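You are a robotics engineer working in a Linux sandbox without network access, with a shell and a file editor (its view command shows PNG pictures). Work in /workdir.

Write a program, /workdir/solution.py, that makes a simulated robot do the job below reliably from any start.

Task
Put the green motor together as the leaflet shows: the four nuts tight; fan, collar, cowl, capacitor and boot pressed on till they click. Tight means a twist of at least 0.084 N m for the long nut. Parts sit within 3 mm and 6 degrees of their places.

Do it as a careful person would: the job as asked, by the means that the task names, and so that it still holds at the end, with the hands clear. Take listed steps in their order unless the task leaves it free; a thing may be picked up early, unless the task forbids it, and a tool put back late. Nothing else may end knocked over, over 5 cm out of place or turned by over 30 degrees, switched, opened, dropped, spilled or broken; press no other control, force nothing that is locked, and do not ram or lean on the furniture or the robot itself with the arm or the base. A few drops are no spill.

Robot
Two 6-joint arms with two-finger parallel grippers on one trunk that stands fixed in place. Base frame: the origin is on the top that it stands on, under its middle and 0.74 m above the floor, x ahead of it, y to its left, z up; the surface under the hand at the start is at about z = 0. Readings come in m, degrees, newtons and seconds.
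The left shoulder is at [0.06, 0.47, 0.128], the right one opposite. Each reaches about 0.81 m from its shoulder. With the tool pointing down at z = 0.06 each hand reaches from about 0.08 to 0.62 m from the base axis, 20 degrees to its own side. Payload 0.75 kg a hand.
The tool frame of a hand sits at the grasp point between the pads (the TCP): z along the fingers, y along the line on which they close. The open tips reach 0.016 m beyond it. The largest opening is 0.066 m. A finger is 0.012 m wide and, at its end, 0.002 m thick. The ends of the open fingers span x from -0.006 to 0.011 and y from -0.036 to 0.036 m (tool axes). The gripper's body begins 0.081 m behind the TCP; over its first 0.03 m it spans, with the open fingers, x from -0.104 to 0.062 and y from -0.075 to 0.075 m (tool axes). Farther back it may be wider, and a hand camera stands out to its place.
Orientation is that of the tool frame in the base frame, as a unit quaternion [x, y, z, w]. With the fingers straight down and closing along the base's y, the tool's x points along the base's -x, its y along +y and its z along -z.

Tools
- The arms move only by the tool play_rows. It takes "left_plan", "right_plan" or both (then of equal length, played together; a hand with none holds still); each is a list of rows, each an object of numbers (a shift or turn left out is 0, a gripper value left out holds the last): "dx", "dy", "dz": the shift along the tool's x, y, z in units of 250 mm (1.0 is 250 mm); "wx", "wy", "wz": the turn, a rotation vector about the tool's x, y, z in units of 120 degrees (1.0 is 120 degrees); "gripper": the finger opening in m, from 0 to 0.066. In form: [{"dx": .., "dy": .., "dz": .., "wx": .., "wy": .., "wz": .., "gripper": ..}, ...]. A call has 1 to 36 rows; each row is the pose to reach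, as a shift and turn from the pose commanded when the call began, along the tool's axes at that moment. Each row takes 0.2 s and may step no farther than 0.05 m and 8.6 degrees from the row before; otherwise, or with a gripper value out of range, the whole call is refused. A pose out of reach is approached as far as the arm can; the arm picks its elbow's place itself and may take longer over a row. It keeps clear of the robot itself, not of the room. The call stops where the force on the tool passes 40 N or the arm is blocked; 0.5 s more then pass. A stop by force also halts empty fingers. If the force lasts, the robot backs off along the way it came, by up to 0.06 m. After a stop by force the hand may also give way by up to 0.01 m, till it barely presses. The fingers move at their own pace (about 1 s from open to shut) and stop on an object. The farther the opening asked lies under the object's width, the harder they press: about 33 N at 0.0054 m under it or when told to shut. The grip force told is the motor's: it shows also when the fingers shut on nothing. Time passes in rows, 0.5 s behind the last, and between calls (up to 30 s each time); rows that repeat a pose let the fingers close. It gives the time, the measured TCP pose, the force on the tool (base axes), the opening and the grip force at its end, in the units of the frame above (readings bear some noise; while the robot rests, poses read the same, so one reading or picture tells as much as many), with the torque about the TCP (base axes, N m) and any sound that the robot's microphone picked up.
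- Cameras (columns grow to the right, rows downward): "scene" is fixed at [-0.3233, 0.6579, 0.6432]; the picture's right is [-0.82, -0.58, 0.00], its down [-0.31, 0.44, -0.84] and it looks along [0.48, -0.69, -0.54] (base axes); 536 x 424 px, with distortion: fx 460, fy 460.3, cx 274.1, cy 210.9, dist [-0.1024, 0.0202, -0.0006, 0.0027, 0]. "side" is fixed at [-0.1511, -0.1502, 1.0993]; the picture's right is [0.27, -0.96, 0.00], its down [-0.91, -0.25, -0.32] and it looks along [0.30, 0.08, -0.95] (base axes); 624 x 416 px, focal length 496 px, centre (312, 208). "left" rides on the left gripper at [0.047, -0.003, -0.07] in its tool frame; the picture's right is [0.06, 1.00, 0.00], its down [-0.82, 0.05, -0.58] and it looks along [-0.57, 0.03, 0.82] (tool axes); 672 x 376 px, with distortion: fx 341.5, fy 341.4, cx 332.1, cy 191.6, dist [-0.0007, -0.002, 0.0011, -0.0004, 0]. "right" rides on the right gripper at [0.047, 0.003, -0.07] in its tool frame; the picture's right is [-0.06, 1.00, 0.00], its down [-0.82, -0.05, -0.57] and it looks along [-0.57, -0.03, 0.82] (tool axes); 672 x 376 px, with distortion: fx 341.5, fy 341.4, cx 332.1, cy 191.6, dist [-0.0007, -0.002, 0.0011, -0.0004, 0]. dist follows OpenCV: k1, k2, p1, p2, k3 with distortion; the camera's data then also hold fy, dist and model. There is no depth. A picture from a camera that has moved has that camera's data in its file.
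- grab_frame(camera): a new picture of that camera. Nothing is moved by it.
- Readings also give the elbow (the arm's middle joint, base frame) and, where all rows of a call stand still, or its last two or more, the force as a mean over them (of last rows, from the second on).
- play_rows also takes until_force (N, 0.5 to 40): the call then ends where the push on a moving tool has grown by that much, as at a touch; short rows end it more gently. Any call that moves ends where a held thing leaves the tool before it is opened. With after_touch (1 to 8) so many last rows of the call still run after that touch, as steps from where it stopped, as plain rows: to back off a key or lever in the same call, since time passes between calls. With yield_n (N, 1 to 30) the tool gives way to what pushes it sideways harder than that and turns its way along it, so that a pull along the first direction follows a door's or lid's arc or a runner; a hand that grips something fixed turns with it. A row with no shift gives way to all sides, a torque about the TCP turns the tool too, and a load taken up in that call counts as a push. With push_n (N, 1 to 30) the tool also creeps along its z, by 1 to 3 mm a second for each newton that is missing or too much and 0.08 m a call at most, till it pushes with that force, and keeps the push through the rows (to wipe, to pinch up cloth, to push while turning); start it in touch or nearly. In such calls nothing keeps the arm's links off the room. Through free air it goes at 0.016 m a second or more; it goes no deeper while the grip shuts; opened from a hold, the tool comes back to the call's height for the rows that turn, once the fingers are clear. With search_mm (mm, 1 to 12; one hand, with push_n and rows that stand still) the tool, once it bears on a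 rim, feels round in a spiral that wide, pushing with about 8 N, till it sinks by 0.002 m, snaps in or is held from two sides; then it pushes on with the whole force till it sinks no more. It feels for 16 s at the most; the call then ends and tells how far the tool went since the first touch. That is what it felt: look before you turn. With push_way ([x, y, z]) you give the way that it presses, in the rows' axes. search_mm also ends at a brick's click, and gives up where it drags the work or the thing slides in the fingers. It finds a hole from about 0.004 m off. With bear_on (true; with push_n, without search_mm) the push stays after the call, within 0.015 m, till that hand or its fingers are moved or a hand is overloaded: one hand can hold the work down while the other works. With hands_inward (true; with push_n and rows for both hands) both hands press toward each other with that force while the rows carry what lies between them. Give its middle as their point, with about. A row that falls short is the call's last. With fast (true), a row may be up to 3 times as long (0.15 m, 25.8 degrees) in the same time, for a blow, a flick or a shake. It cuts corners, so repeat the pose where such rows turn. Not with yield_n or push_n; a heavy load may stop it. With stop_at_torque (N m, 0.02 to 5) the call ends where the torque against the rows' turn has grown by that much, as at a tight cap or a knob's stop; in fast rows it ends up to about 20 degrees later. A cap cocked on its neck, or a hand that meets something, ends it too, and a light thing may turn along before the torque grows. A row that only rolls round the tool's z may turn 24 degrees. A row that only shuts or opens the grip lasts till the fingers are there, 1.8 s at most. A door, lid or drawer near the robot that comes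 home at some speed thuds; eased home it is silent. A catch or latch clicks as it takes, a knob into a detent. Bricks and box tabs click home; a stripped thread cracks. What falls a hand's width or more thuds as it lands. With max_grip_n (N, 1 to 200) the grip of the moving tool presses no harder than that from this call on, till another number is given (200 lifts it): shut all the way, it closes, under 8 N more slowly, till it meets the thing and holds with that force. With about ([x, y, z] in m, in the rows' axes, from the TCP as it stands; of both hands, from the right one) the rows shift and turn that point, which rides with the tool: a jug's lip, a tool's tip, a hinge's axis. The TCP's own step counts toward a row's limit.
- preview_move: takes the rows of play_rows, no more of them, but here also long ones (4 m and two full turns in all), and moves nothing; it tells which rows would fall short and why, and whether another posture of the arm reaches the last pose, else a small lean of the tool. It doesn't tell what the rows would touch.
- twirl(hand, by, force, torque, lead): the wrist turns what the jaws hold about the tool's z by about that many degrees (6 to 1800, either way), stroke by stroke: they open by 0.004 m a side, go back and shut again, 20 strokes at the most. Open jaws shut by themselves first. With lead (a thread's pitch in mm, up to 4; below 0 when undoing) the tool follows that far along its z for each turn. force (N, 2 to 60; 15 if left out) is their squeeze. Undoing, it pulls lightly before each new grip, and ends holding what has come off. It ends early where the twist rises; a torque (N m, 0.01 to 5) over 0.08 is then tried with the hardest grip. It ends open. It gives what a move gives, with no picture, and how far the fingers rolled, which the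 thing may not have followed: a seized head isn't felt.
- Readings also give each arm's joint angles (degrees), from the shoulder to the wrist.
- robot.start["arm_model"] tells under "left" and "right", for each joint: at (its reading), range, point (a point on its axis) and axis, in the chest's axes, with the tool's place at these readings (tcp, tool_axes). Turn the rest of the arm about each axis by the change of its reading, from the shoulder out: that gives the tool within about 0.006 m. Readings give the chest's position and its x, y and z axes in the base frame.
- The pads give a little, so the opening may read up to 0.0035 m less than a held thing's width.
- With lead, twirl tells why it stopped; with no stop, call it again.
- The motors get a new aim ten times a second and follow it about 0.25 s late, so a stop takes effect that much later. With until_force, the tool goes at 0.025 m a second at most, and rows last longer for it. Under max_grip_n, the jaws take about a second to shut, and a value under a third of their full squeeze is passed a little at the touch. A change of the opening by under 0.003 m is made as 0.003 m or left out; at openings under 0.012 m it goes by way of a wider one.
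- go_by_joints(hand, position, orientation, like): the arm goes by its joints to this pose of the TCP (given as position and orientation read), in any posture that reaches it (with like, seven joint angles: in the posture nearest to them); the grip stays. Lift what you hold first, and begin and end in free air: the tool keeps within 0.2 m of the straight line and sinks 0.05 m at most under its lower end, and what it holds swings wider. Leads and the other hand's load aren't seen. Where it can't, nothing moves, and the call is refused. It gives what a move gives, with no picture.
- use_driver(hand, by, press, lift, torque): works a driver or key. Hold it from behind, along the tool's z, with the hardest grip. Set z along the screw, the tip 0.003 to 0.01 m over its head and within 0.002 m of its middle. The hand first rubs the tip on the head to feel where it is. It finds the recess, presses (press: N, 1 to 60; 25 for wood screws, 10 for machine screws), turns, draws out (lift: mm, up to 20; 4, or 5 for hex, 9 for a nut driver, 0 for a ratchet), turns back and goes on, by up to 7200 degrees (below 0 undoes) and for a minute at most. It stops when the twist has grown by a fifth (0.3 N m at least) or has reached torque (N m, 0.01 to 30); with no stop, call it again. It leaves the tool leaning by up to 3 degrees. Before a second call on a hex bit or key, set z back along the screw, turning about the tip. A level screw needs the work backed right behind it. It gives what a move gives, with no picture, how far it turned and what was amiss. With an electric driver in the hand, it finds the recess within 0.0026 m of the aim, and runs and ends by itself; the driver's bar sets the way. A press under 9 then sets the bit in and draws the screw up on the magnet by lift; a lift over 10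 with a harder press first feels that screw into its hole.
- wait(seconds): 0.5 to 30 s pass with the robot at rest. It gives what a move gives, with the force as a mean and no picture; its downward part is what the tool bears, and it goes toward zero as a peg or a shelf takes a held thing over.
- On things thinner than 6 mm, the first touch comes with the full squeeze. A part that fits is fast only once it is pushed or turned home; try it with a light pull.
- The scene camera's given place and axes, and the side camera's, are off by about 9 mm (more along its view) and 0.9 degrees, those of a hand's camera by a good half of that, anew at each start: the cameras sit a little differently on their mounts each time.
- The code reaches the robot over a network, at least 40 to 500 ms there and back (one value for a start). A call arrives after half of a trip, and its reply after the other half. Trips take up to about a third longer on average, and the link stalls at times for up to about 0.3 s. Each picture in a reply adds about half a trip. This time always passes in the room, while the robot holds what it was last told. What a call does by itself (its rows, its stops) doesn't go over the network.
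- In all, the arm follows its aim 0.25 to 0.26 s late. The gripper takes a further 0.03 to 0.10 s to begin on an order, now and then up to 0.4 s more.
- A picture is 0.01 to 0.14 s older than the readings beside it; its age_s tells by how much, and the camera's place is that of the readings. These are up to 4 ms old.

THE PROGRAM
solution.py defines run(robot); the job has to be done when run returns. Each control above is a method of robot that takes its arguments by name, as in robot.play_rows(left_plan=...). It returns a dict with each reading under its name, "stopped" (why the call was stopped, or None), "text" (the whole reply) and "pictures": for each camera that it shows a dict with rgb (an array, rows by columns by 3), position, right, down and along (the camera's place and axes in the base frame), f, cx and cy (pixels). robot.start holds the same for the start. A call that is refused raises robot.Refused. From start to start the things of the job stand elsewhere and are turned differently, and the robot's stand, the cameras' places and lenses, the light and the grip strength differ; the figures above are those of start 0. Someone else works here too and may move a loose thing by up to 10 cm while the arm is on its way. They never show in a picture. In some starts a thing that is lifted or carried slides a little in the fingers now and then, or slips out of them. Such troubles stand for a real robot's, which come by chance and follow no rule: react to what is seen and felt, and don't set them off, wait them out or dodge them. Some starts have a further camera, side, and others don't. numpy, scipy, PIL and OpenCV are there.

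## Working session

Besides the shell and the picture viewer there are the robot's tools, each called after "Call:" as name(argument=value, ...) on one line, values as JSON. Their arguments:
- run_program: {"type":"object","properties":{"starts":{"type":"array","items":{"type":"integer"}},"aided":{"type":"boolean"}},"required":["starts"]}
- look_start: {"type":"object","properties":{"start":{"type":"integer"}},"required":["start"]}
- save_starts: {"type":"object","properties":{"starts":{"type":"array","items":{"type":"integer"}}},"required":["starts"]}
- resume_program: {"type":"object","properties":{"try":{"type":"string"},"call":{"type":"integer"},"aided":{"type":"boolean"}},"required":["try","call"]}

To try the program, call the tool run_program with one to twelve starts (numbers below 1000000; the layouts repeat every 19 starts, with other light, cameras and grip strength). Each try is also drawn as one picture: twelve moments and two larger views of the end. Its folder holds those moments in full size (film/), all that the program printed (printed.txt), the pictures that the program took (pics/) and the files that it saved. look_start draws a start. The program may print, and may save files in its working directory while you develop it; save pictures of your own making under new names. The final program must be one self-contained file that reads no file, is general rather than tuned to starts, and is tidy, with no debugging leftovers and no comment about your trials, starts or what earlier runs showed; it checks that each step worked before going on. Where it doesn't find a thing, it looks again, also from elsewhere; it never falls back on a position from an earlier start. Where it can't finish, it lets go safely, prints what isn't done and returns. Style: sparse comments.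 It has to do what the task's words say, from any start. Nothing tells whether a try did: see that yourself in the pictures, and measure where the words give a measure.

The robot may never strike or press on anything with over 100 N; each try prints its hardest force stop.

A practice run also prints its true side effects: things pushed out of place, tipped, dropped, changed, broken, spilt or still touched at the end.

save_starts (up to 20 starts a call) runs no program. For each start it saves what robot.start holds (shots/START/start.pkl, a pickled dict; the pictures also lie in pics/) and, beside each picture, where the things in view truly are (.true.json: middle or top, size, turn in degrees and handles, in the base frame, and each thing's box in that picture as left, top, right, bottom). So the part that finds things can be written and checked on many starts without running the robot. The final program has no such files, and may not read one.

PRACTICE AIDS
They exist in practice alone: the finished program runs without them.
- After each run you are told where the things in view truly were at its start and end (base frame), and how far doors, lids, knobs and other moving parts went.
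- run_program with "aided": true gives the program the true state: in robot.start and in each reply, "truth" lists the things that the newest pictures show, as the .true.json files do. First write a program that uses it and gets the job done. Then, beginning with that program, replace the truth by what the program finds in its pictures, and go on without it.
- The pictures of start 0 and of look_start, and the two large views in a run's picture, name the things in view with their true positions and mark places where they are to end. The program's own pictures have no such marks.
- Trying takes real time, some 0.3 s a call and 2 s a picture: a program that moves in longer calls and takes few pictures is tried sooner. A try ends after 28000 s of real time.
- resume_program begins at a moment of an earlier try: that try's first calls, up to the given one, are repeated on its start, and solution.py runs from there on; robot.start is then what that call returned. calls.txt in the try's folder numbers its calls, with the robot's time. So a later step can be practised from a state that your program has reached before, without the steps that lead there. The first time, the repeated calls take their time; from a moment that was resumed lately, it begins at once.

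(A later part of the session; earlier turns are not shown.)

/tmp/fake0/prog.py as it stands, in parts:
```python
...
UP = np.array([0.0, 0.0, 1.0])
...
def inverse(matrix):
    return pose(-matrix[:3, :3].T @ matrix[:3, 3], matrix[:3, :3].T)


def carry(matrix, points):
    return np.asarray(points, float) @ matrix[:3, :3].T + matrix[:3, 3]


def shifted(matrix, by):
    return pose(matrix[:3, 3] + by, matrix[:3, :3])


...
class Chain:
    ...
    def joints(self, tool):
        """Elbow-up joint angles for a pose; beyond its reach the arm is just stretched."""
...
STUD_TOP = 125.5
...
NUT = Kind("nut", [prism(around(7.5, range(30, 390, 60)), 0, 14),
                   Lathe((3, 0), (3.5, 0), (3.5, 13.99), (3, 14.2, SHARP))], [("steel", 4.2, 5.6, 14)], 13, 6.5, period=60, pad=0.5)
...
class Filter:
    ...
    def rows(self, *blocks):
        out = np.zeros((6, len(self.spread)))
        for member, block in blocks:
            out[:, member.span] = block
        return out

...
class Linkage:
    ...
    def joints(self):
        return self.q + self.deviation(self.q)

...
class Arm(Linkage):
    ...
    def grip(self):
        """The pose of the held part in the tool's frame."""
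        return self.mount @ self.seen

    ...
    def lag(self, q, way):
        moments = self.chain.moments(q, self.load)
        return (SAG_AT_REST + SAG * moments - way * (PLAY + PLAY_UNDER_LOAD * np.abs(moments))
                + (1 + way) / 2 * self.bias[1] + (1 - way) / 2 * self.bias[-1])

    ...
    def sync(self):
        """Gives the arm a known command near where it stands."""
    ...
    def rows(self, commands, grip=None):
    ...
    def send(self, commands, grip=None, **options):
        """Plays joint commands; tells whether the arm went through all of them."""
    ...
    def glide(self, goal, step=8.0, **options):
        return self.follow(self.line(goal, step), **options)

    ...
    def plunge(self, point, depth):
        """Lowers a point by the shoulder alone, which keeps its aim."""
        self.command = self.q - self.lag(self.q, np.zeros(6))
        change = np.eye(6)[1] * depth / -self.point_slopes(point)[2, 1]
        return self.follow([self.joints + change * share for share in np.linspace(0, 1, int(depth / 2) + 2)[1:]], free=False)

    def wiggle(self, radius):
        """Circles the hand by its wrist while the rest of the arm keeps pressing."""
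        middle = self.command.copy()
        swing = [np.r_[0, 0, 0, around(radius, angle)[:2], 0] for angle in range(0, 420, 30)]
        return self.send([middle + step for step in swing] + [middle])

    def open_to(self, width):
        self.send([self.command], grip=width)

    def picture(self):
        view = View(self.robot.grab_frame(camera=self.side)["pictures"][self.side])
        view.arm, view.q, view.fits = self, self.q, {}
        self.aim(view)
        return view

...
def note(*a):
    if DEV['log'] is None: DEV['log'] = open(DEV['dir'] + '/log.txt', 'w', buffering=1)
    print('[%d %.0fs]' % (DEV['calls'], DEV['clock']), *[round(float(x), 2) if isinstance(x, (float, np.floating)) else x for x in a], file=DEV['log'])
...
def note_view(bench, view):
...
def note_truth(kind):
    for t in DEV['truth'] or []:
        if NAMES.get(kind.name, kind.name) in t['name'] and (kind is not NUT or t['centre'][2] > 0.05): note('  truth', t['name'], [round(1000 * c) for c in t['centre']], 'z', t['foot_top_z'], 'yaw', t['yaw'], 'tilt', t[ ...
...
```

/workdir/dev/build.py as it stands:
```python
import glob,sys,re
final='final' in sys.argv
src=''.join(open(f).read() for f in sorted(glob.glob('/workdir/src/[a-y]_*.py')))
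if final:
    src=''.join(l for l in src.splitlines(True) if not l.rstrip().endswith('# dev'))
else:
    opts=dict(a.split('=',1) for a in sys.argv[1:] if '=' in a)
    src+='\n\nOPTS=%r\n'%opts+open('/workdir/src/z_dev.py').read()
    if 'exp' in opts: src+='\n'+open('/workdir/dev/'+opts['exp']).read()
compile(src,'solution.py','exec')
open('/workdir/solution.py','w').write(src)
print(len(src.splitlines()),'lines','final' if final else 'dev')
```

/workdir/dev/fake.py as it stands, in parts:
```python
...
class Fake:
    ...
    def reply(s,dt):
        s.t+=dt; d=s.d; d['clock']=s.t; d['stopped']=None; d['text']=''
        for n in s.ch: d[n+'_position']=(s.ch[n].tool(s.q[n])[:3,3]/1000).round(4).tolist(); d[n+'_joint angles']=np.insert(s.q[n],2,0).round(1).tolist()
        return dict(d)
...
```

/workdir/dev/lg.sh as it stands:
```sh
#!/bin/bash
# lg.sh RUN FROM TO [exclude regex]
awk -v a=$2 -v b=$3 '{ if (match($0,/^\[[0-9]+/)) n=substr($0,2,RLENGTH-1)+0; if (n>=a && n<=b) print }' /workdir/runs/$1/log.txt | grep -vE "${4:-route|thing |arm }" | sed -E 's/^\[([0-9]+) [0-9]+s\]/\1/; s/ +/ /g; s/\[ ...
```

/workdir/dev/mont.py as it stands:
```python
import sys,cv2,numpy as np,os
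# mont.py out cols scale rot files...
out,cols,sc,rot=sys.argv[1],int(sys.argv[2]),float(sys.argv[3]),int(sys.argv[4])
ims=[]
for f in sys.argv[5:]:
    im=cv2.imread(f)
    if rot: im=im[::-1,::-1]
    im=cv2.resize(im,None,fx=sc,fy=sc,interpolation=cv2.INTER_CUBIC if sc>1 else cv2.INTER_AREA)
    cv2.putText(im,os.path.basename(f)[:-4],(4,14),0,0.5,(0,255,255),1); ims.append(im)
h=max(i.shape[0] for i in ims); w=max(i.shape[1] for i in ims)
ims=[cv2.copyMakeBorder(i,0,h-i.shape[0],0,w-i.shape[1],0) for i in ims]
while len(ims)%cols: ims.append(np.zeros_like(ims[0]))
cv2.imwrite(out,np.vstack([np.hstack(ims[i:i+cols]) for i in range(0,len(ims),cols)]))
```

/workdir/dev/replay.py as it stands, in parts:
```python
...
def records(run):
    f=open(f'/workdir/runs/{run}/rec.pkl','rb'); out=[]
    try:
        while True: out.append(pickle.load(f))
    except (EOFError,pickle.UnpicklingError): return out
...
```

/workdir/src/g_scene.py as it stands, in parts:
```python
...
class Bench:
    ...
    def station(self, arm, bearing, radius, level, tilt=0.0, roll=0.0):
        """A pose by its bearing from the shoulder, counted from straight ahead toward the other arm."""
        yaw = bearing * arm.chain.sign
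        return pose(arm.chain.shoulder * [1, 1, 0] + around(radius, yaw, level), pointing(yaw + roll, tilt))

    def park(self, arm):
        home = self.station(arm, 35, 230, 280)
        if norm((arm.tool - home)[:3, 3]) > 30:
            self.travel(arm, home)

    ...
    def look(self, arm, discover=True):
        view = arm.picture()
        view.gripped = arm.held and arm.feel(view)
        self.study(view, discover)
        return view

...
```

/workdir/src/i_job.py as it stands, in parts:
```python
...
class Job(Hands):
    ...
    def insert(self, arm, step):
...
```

```bash
cd /workdir; dev/lg.sh 010_start0 135 215 "route|view|settle|=====" 420; python dev/mont.py v/a.png 2 0.55 0 runs/010_start0/o/{121,123,171,179}.jpg
```

```text
135 wiggled 156.09 [-0.36 -1.3 -0.91] [0.2 4.5 11.5]
137 feel end shield 1.0 0.25 0.87 [0.37 -0.72 0.33 -2.37 -1.24 0.04]
137 feel end shield 4.0 0.66 0.91 [3.01 -3.55 0.91 -8.72 -7.03 3.37]
146 feel end shield 1.0 0.67 0.84 [-0.73 0.81 0.18 2.84 2.6 0.07]
148 truth green end shield [140, -20, 139] z [0.123, 0.156] yaw -90.0 tilt 4 
149 gate 125.5 foot 123.03 off [-0.2 -0.12 0.06] [-0.5 1.5 -1.1]
150 wiggled 107.94 [-0.74 0.49 0.16] [-0.2 2.4 3.9]
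151 seat 106.58 [1.1 -5.6 5.]
152 feel end shield 1.0 0.53 0.93 [-0.07 0.14 0.14 0.34 0.16 0.15]
152 feel end shield 4.0 0.53 0.93 [-0.07 0.14 0.14 0.34 0.17 0.15]
152 truth green end shield [140, -20, 118] z [0.106, 0.13] yaw -90.0 tilt 0 
156 placed end shield [-0.15 0.06 106.47 -0.02 -0.03 0.14]
156 truth green end shield [140, -20, 118] z [0.106, 0.13] yaw -90.0 tilt 0 
156 plan nut left 3.49 [145.23 231.42 -0.06] tilt 0.0 [70.34 -3.93 138.18 -0. 45.75 -0.99]
163 closed nut 11.9 32.5 [0.52 0.03 22.]
165 feel nut 1.0 0.88 0.81 [0.11 -0.06 1.89 -0.62 0.22 0.13]
165 deliver 3.8 0 [75.37 23.44 75.26 -0.43 81.47 -14.96]
167 feel nut 1.0 0.87 0.95 [0.01 0.32 0.51 0. 0.15 0.29]
170 feel nut 1.0 0.8 0.97 [0.04 0.08 0.17 -0.09 -0.07 -0.16]
172 feel nut 1.0 0.82 0.95 [-0. -0. 0.02 -0.08 0.02 -0.08]
172 truth long nut [179, 18, 134] z [0.127, 0.142] yaw -120.0 tilt 1 
173 gate 125.5 foot 128.18 off [-0.22 -1.02 0.] [-2.5 5.4 18.1]
174 reply twirl {'fingers rolled': 451.0, 'strokes': 4}
174 twirl clock: 318.5
left_position: [0.2046, 0.0285, 0.1358]
left_orientation: [0.9, -0.431, 0.01, -0.062]
left_contact_force: [3.5, 7.2, 4.7]
left_mean force: [2.77, 6.2, 3.6]
left_torque: [0.1, 0.07, -0.08]
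left_grip_width: 0.0644
left_finger_force: 0.0
left_joint angles: [74.2, 25.5, 0.0, 72.0, -5.5, 87.1, -156.5]
left_elbow: [0.1101, 0.294, 0.3732]
right_position: [0.244, -0.3356, 0.2844]
right_orient [198.82 23.97 118.23]
175 reply twirl {'fingers rolled': 668.0, 'strokes': 5}
175 twirl clock: 406.0
left_position: [0.1898, 0.0185, 0.1395]
left_orientation: [0.915, -0.401, 0.015, -0.048]
left_contact_force: [0.8, 0.3, 1.2]
left_mean force: [0.21, 0.18, 1.81]
left_torque: [-0.04, 0.02, -0.03]
left_grip_width: 0.0659
left_finger_force: 0.0
left_joint angles: [76.0, 25.5, 0.0, 71.1, -4.8, 86.6, -151.0]
left_elbow: [0.1039, 0.292, 0.3729]
right_position: [0.244, -0.3356, 0.2845]
right [183.87 13.69 122.18]
176 reply twirl {'stopped': 'it turns too hard, or the strokes slip, at about 0.09 N m', 'fingers rolled': 213.0, 'strokes': 4}
176 twirl clock: 440.8
left_position: [0.1868, 0.0208, 0.1363]
left_orientation: [0.725, 0.687, 0.047, -0.007]
left_contact_force: [0.2, -1.4, 0.4]
left_mean force: [0.37, -0.66, 0.16]
left_torque: [0.04, 0.04, -0.02]
left_grip_width: 0.0216
left_finger_force: 0.1
left_joint angles: [76.1, 25.1, 0.0, 72.5, -4.3, 85.9, -16.5]
left_elbow: [0.104, 0.294, 0.3749]
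right_position: [0.244, -0.3356, 0.2845]
right_o [180.67 16. 119.06]
180 placed nut [39.6 39.6 114.3 0. -0. 0.]
180 truth long nut [180, 20, 124] z [0.117, 0.131] yaw -43.0 tilt 0 
180 plan nut left 5.43 [46.35 286.04 0.07] tilt 0.0 [94.32 -16.7 151.2 -0. 45.49 -29.74]
189 closed nut 11.9 33.1 [-0.06 0.09 22.12]
191 feel nut 1.0 0.84 0.81 [0.61 0.24 1.4 -0.08 0.71 0.34]
191 deliver 4.31 30 [85.91 39.48 47.98 -0.58 93.01 -35.]
193 feel nut 1.0 0.94 0.86 [0.22 0.11 0.48 0.02 0.25 -0.18]
196 feel nut 1.0 0.95 0.86 [0.07 0.05 0.15 0.06 0.06 -0.02]
199 feel nut 1.0 0.91 0.89 [0.03 0.01 0.06 -0.01 0.01 0.01]
204 truth long nut [180, 20, 124] z [0.117, 0.131] yaw -43.0 tilt 0 
204 truth long nut [99, -60, 135] z [0.128, 0.142] yaw -90.0 tilt 1 
205 gate 125.5 foot 127.67 off [-0.03 0.1 0.] [-0.6 5.1 7.2]
206 reply twirl {'fingers rolled': 254.0, 'strokes': 5}
206 twirl clock: 551.1
left_position: [0.1073, -0.0558, 0.1441]
left_orientation: [0.773, -0.632, 0.013, -0.053]
left_contact_force: [-0.6, -0.1, -1.3]
left_mean force: [0.12, 0.01, -1.64]
left_torque: [0.0, -0.01, 0.02]
left_grip_width: 0.0659
left_finger_force: 0.0
left_joint angles: [86.9, 40.8, 0.0, 44.2, -5.3, 98.4, -172.4]
left_elbow: [0.073, 0.2289, 0.3163]
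right_position: [0.244, -0.3356, 0.2845]
ri [101.57 -59.35 126.53]
207 reply twirl {'stopped': 'the grip shut on nothing', 'fingers rolled': 206.0, 'strokes': 4}
207 twirl clock: 631.5
left_position: [0.1206, -0.0692, 0.14]
left_orientation: [0.938, -0.343, 0.042, -0.013]
left_contact_force: [0.3, 1.7, -0.5]
left_mean force: [-0.03, 1.59, -0.29]
left_torque: [-0.07, 0.01, 0.05]
left_grip_width: 0.0
left_finger_force: 0.7
left_joint angles: [85.4, 40.8, 0.0, 44.9, -5.1, 93.6, -135.1]
left_elbow: [0.0789, 0.23, 0.3161]
right_position: [0.244, -0.3356, 0.2844]
right_or [115.12 -74. 122.75]
211 placed nut [-39.6 -39.6 114.3 0. 0. 0.]
211 truth long nut [180, 20, 124] z [0.117, 0.131] yaw -43.0 tilt 0 
211 truth long nut [100, -60, 126] z [0.119, 0.133] yaw -160.0 tilt 0 
211 plan nut left 6.62 [93.93 321.58 0.01] tilt 0.0 [76.98 -23.92 156.83 -0. 47.09 44.45][ WARN:0@0.029] global loadsave.cpp:275 findDecoder imread_('runs/010_start0/o/171.jpg'): can't open/read file: check file path/integrity
Traceback (most recent call last):
  File "/workdir/dev/mont.py", line 8, in <module>
    im=cv2.resize(im,None,fx=sc,fy=sc,interpolation=cv2.INTER_CUBIC if sc>1 else cv2.INTER_AREA)
cv2.error: OpenCV(4.12.0) /io/opencv/modules/imgproc/src/resize.cpp:4208: error: (-215:Assertion failed) !ssize.empty() in function 'resize'
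```

View /workdir/v/a.png

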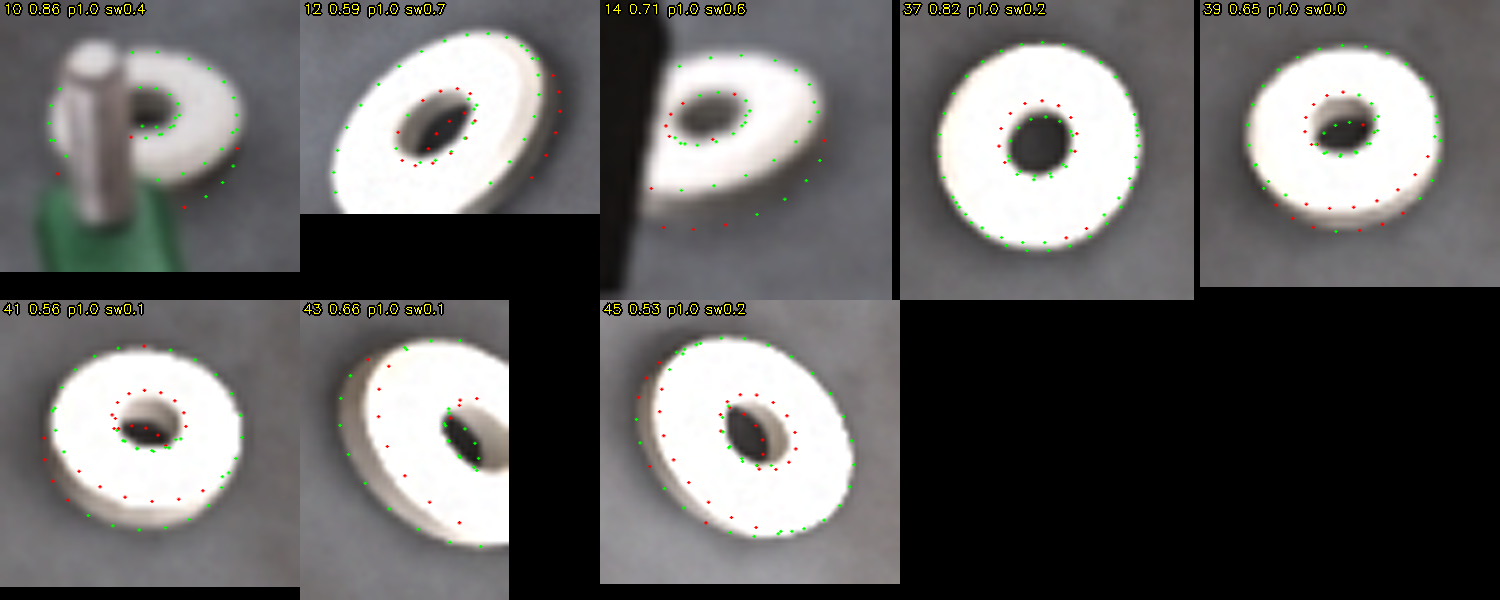

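```bash
cd /workdir; python dev/mont.py v/a.png 2 0.55 0 runs/010_start0/o/{121,123,172,180}.jpg; dev/lg.sh 010_start0 211 282 "route|view|settle|feel|=====|^[lr]" 200 | head -50; python - <<'E'
import sys; sys.path.insert(0,'/workdir/dev')
from replay import *
r=records('010_start0')
for i in (174,176): print(r[i][2]['text'].split('chest')[-1][-500:]); print([k for k in r[i][2] if not k.startswith(('left_','right_'))])
E
```

```text
211 placed nut [-39.6 -39.6 114.3 0. 0. 0.]
211 truth long nut [180, 20, 124] z [0.117, 0.131] yaw -43.0 tilt 0 
211 truth long nut [100, -60, 126] z [0.119, 0.133] yaw -160.0 tilt 0 
211 plan nut left 6.62 [93.93 321.58 0.01] tilt 0.0 [76.98 -23.92 156.83 -0. 47.09 44.45]
217 reply play_rows {'left hand out of reach, approached as far as the arm can': "row 2 (row 2: the arm would meet the robot's body; short by 0.004 m and 0.0 degrees)"}
217 stopped left None ["row 2 (row 2: the arm would meet the robot's body; short by 0.004 m and 0.0 degrees)"]
218 reply play_rows {'left hand out of reach, approached as far as the arm can': "row 1 (row 1: the arm would meet the robot's body; short by 0.017 m and 0.0 degrees)"}
218 stopped left None ["row 1 (row 1: the arm would meet the robot's body; short by 0.017 m and 0.0 degrees)"]
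219 reply play_rows {'left hand out of reach, approached as far as the arm can': "row 1 (row 1: the arm would meet the robot's body; short by 0.017 m and 0.0 degrees)"}
219 stopped left None ["row 1 (row 1: the arm would meet the robot's body; short by 0.017 m and 0.0 degrees)"]
220 reply play_rows {'left hand out of reach, approached as far as the arm can': "row 1 (row 1: the arm would meet the robot's body; short by 0.017 m and 0.0 degrees)"}
220 stopped left None ["row 1 (row 1: the arm would meet the robot's body; short by 0.017 m and 0.0 degrees)"]
221 reply play_rows {'left hand out of reach, approached as far as the arm can': "row 1 (row 1: the arm would meet the robot's body; short by 0.017 m and 0.0 degrees)"}
221 stopped left None ["row 1 (row 1: the arm would meet the robot's body; short by 0.017 m and 0.0 degrees)"]
222 reply play_rows {'left hand out of reach, approached as far as the arm can': "row 1 (row 1: the arm would meet the robot's body; short by 0.017 m and 0.0 degrees)"}
222 stopped left None ["row 1 (row 1: the arm would meet the robot's body; short by 0.017 m and 0.0 degrees)"]
223 reply play_rows {'left hand out of reach, approached as far as the arm can': "row 1 (row 1: the arm would meet the robot's body; short by 0.016 m and 0.0 degrees)"}
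223 stopped left None ["row 1 (row 1: the arm would meet the robot's body; short by 0.016 m and 0.0 degrees)"]
224 reply play_rows {'left hand out of reach, approached as far as the arm can': "row 1 (row 1: the arm would meet the robot's body; short by 0.016 m and 0.0 degrees)"}
224 stopped left None ["row 1 (row 1: the arm would meet the robot's body; short by 0.016 m and 0.0 degrees)"]
225 reply play_rows {'left hand out of reach, approached as far as the arm can': "row 1 (row 1: the arm would meet the robot's body; short by 0.017 m and 0.0 degrees)"}
225 stopped left None ["row 1 (row 1: the arm would meet the robot's body; short by 0.017 m and 0.0 degrees)"]
227 reply play_rows {'left hand out of reach, approached as far as the arm can': "row 1 (row 1: the arm would meet the robot's body; short by 0.017 m and 1.0 degrees)"}
227 stopped left None ["row 1 (row 1: the arm would meet the robot's body; short by 0.017 m and 1.0 degrees)"]
228 reply play_rows {'left hand out of reach, approached as far as the arm can': "row 1 (row 1: the arm would meet the robot's body; short by 0.017 m and 1.0 degrees)"}
228 stopped left None ["row 1 (row 1: the arm would meet the robot's body; short by 0.017 m and 1.0 degrees)"]
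229 reply play_rows {'left hand out of reach, approached as far as the arm can': "row 1 (row 1: the arm would meet the robot's body; short by 0.016 m and 1.0 degrees)"}
229 stopped left None ["row 1 (row 1: the arm would meet the robot's body; short by 0.016 m and 1.0 degrees)"]
230 reply play_rows {'left hand out of reach, approached as far as the arm can': "row 1 (row 1: the arm would meet the robot's body; short by 0.016 m and 1.0 degrees)"}
230 stopped left None ["row 1 (row 1: the arm would meet the robot's body; short by 0.016 m and 1.0 degrees)"]
231 reply play_rows {'left hand out of reach, approached as far as the arm can': "row 1 (row 1: the arm would meet the robot's body; short by 0.016 m and 1.0 degrees)"}
231 stopped left None ["row 1 (row 1: the arm would meet the robot's body; short by 0.016 m and 1.0 degrees)"]
232 reply play_rows {'left hand out of reach, approached as far as the arm can': "row 1 (row 1: the arm would meet the robot's body; short by 0.016 m and 1.0 degrees)"}
232 stopped left None ["row 1 (row 1: the arm would meet the robot's body; short by 0.016 m and 1.0 degrees)"]
233 reply play_rows {'left hand out of reach, approached as far as the arm can': "row 1 (row 1: the arm would meet the robot's body; short by 0.016 m and 1.0 degrees)"}
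233 stopped left None ["row 1 (row 1: the arm would meet the robot's body; short by 0.016 m and 1.0 degrees)"]
234 reply play_rows {'left hand out of reach, approached as far as the arm can': "row 1 (row 1: the arm would meet the robot's body; short by 0.016 m and 1.0 degrees)"}
234 stopped left None ["row 1 (row 1: the arm would meet the robot's body; short by 0.016 m and 1.0 degrees)"]
235 closed nut 0.0 25.2 [-2.56 -2.91 37.38]
236 TROUBLE the fingers missed the nut
236 relay 7.86 left [-30. 135.]
238 found nut [-143.45 -455.58] 0.66 0.65
244 closed nut 11.9 33.2 [4.27 0.19 24.42]
253 plan nut left 3.71 [-30.4 132.62 0.01] tilt 0.0 [105.07 11.12 117.88 -0. 51. -59.75]
260 closed nut 12.2 33.1 [0.64 -0.32 21.78]
262 deliver 3.56 60 [84.95 21.35 78.54 -0.22 81. -6.01]
270 truth long nut [180, 20, 124] z [0.117, 0.131] yaw -43.0 tilt 0 
270 truth long nut [100, -60, 126] z [0.119, 0.133] yaw -160.0 tilt 0 
270 truth long nut [101, 18, 135] z [0.128, 0.142] yaw 0.0 tilt 1 
271 gate 125.5 foot 128.2 off [-0.59 -0.76 0.] [-0.7 3.8 7.9]
 axes: [[1.0, 0.0, 0.0], [0.0, 1.0, 0.0], [0.0, 0.0, 1.0]]
fingers rolled: 451.0
strokes: 4
['stopped', 'text', 'clock', 'chest position', 'chest axes', 'fingers rolled', 'strokes', 'truth', 'pictures']
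 axes: [[1.0, 0.0, 0.0], [0.0, 1.0, 0.0], [0.0, 0.0, 1.0]]
fingers rolled: 213.0
strokes: 4
stopped: it turns too hard, or the strokes slip, at about 0.09 N m
['stopped', 'text', 'clock', 'chest position', 'chest axes', 'fingers rolled', 'strokes', 'truth', 'pictures']
```

View /workdir/v/a.png

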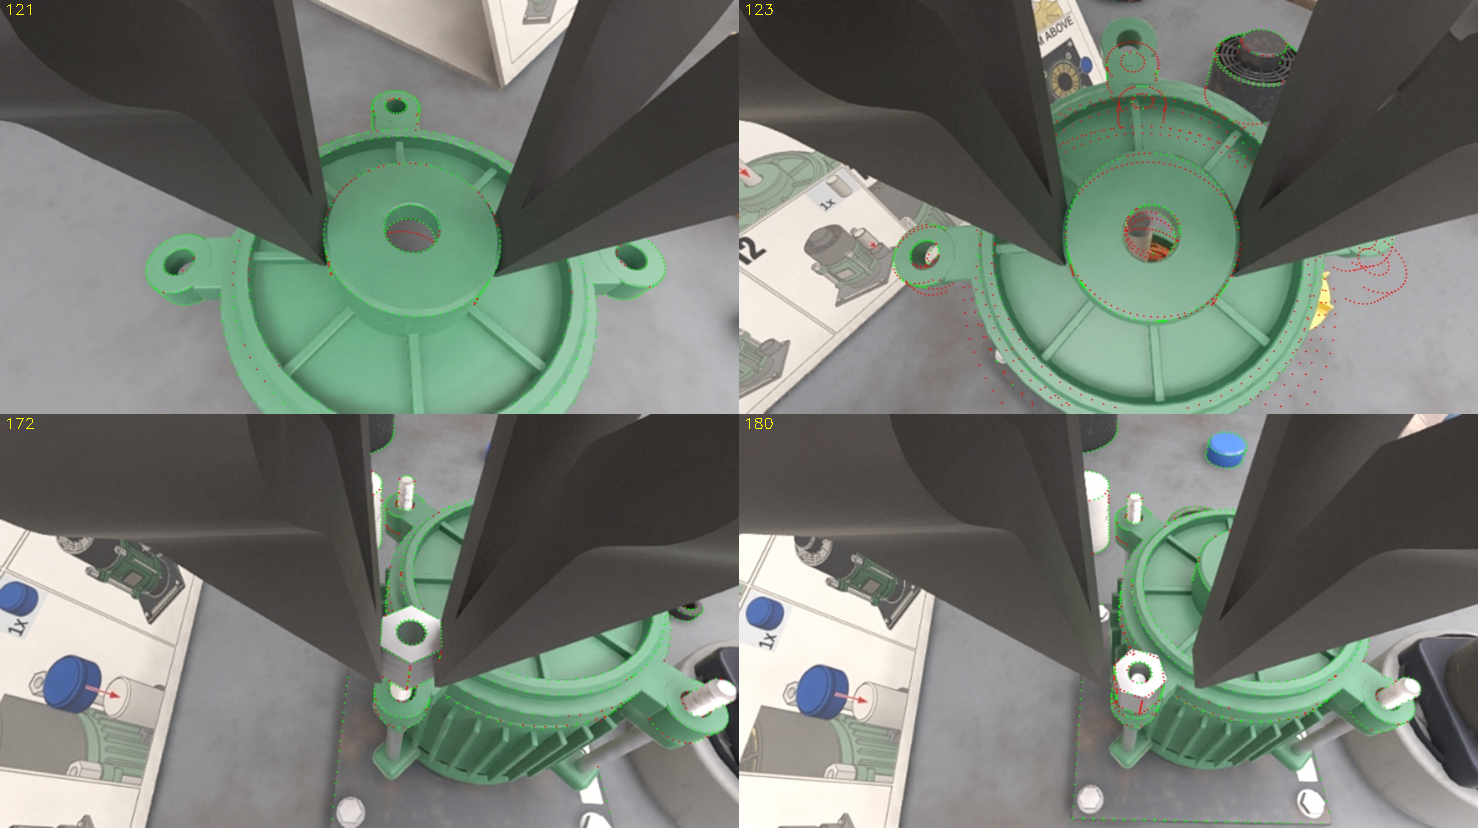

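```bash
cd /workdir; (python dev/fake.py 1 2 3 4 5 6 8 9 10 11 12 13 14 15 16 17 18 > /tmp/fakeall.txt 2>&1 &) ; cat > dev/x1.py <<'E'
def experiment(b):
    arm=b.left; step=next(s for s in b.steps if not s.done); R=b.robot
    foot = lambda: carry(inverse(b.housing.pose) @ arm.tool, arm.grip[:3, 3])[2]
    tq=lambda: (np.array(arm.reply['left_torque']), arm.q-arm.command, arm.force, arm.width)
    def see():
        v=arm.picture(); note_view(b,v); note_truth(NUT)
    contact=arm.grip[:3,3]; note('foot',foot(),contact)
    arm.plunge(contact, foot()-STUD_TOP+3); note('plunged',foot(),*tq()); see()
    for r in (0.55,0.85):
        arm.wiggle(r); note('wiggled',foot(),*tq()); see()
    base=arm.command.copy(); off=arm.q-base
    def rolls(a,b_): return [np.r_[base[:5],x] for x in np.linspace(a,b_,int(abs(b_-a)/23.9)+2)[1:]]
    note('q',arm.q)
    arm.send(rolls(base[5],-120)); note('stroke',foot(),*tq()); see()
    for k in range(22):
        if k==0: base[:5]=(arm.q-arm.lag(arm.q,np.zeros(6)))[:5]
        arm.open_to(21); arm.send(rolls(-120,0)+[np.r_[base[:5],0]]); arm.open_to(0); w=arm.width
        ok=arm.send(rolls(0,-120),stop_at_torque=0.1); note('stroke',k,w,foot(),arm.q[5],*tq())
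        if k%3==0 or not ok: see()
        if not ok: break
        base[1]+=0.04
    if not ok:
        for k in range(10):
            c=arm.command.copy(); c[5]-=3; arm.send([c]); note('tighten',arm.q[5],*tq())
            if abs(arm.reply['left_torque'][2])>0.3: break
        see()
    arm.open_to(21); note('open',*tq()); arm.glide(shifted(arm.tool,30*UP),free=False); arm.sync(); b.look(arm); note_truth(NUT)
    b.park(arm)
    for r in (130,160,190):
        for tilt in (0,-15,15):
            tools=[b.station(arm,75,r,22,tilt,roll) for roll in range(-165,166,15)]
            d=R.preview_move(left_plan=arm.rows([arm.chain.joints(b.station(arm,75,r,150,tilt,-165))]+[arm.chain.joints(t) for t in tools])); note('preview',r,tilt,d['text'])
E
python dev/build.py exp=x1.py state=010_start0/state_gatenut_172.pkl
```

```text
1941 lines dev
```

Call:
resume_program(try="010_start0", call=172, aided=true)

```text
start 0: the program ran to its end; ended at 259 s after 10 calls; force stops 0; side effects: mot shield is still touched; picture: runs/011_start0/film.png
truly, at the start (base frame, m): cleaned rotor middle [0.18, 0.155, 0.091], turned -90.0 degrees; white grease slinger middle [0.033, 0.115, 0.004], turned -114.0 degrees; sealed motor bearing middle [0.105, 0.096, 0.004], turned -101.0 degrees; green end shield middle [0.226, 0.321, 0.012], turned -85.0 degrees; black dust seal middle [-0.016, -0.101, 0.004], turned -105.0 degrees; brass spacer middle [-0.076, -0.132, 0.004], turned -65.0 degrees; long nut middle [0.143, 0.234, 0.007], turned -99.0 degrees; long nut middle [0.044, 0.288, 0.007], turned -93.0 degrees; long nut middle [-0.03, 0.096, 0.007], turned -67.0 degrees; long nut middle [0.091, 0.324, 0.007], turned -66.0 degrees; yellow cooling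 fan middle [0.087, -0.143, 0.011], turned -81.0 degrees; red fan collar middle [0.011, -0.345, 0.005], turned -126.0 degrees; black fan cowl middle [0.232, -0.315, 0.034], turned -112.0 degrees; white motor capacitor middle [0.208, -0.155, 0.028], turned -60.0 degrees; blue capacitor boot middle [0.083, -0.271, 0.008], turned -61.0 degrees; winding wire coil middle [0.5, -0.4, 0.009], turned -70.0 degrees
truly, at the end (base frame, m): cleaned rotor middle [0.14, -0.02, 0.097], turned -88.0 degrees; white grease slinger middle [0.14, -0.019, 0.11], turned -99.0 degrees; sealed motor bearing middle [0.14, -0.02, 0.118], turned -129.0 degrees; green end shield middle [0.14, -0.02, 0.118], turned -90.0 degrees; black dust seal middle [-0.016, -0.101, 0.004], turned -105.0 degrees; brass spacer middle [-0.076, -0.132, 0.004], turned -65.0 degrees; long nut middle [0.165, 0.086, 0.007], turned 176.0 degrees; long nut middle [0.044, 0.288, 0.007], turned -93.0 degrees; long nut middle [-0.03, 0.096, 0.007], turned -67.0 degrees; long nut middle [0.091, 0.324, 0.007], turned -66.0 degrees; yellow cooling fan middle [0.087, -0.143, 0.011], turned -81.0 degrees; red fan collar middle [0.011, -0.345, 0.005], turned -126.0 degrees; black fan cowl middle [0.232, -0.315, 0.034], turned -112.0 degrees; white motor capacitor middle [0.208, -0.155, 0.028], turned -60.0 degrees; blue capacitor boot middle [0.083, -0.271, 0.008], turned -61.0 degrees; motor leaflet middle [0.401, 0.007, 0.133], turned -82.0 degrees
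ine 1048, in send
    reply = self.take(self.robot.play_rows(**{self.side + "_plan": self.rows(batch, grip)}, **options))
                      ~~~~~~~~~~~~~~~~~~~~^^^^^^^^^^^^^^^^^^^^^^^^^^^^^^^^^^^^^^^^^^^^^^^^^^^^^^^^^^^^
  File "solution.py", line 1882, in call
    try: d = getattr(self.r, name)(**kw)
             ~~~~~~~~~~~~~~~~~~~~~^^^^^^
           ~~~~~~~~~~~~^^
Refused: row 1 steps farther than a row can; nothing moved
```

```bash
cd /workdir; ls; ls runs src dev; wc -l src/*; cat /tmp/fakeall.txt | cut -c1-220 | tail -60
```

```text
dev
pics
runs
shots
solution.py
src
start0
v
dev:
ba.py
ba004.pkl
ba2.py
build.py
cam.py
crop.py
crops.py
e1.py
e2.py
e3.py
e4.py
ed.py
fake.py
fing.py
fing2.py
jlog.py
kfit.py
kin.py
lg.sh
lib.py
lib0.py
load.py
mont.py
ortho.py
p1.py
replay.py
s1.py
s2.py
s3.py
s4.py
s5.py
shape.py
t.py
tab.py
tracks.pkl
tri.py
x1.py

runs:
002_start1
003_start0
004_start0
005_start0
005_start14
005_start2
005_start7
006_start0
006_start14
007_start0
007_start1
007_start2
007_start7
008_start1
009_start0
009_start2
010_start0
010_start2
011_start0

src:
a_base.py
b_shapes.py
c_parts.py
d_view.py
e_world.py
f_arm.py
g_scene.py
h_hand.py
i_job.py
z_dev.py
  176 src/a_base.py
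  160 src/b_shapes.py
  129 src/c_parts.py
  254 src/d_view.py
  258 src/e_world.py
  259 src/f_arm.py
  255 src/g_scene.py
  150 src/h_hand.py
  183 src/i_job.py
   81 src/z_dev.py
 1905 total
1 calls 262 sim 506 cpu 36 roto:L10/0.6 slin:L20/6.6 bear:L20/7.9 end:L10/2.3 nut:L0/3.6 nut:L0/4.5 nut:L0/5.4 nut:L0/8.6 dust:R10/5.4 spac:R0/4.9 fan:R20/3.7 coll:R10/4.2 cowl:R0/0.9 capa:R10/1.5 boot:R0/3.3
Traceback (most recent call last):
  File "/tmp/fake2/prog.py", line 1904, in run
    else: _run(robot)
          ~~~~^^^^^^^
  File "/tmp/fake2/prog.py", line 1824, in run
    Job(robot).work()
    ~~~~~~~~~~~~~~~^^
  File "/tmp/fake2/prog.py", line 1812, in work
    arm = self.fetch(step)
  File "/tmp/fake2/prog.py", line 1706, in fetch
    self.relay(thing, self.stations(step), tilts)
    ~~~~~~~~~~^^^^^^^^^^^^^^^^^^^^^^^^^^^^^^^^^^^
  File "/tmp/fake2/prog.py", line 1638, in relay
    raise Trouble("the %s is out of reach" % thing.kind.name)
solution.Trouble: the slinger is out of reach

2 calls 20 sim 34 cpu 576 roto:L10/0.9
3 calls 267 sim 509 cpu 51 roto:L10/0.9 slin:L30/5.5 bear:L30/7.5 end:L10/2.1 nut:L0/3.3 nut:L0/4.8 nut:L0/4.0 RELAY nut:R0/4.0 dust:R10/5.0 spac:R0/5.2 fan:R20/2.8 coll:R0/5.1 cowl:R10/0.7 capa:R20/2.2 boot:R0/4.0
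4 calls 250 sim 481 cpu 27 roto:L10/0.6 slin:L10/3.3 bear:L30/5.9 end:L0/2.4 nut:L0/3.3 nut:L0/4.4 nut:L0/4.3 nut:L0/6.4 dust:R20/5.6 spac:R10/4.1 fan:R10/1.8 coll:R0/5.3 cowl:R0/0.5 capa:R10/1.1 boot:R10/3.4
5 calls 266 sim 522 cpu 37 roto:L10/0.6 slin:L30/6.0 bear:L0/4.1 end:L0/2.2 nut:L0/3.2 nut:L0/3.9 nut:L0/3.1 nut:L0/4.8 dust:R20/10.1 spac:R10/5.2 fan:R0/3.1 coll:R0/4.4 cowl:R0/0.7 capa:R10/1.2 boot:R0/2.8
```

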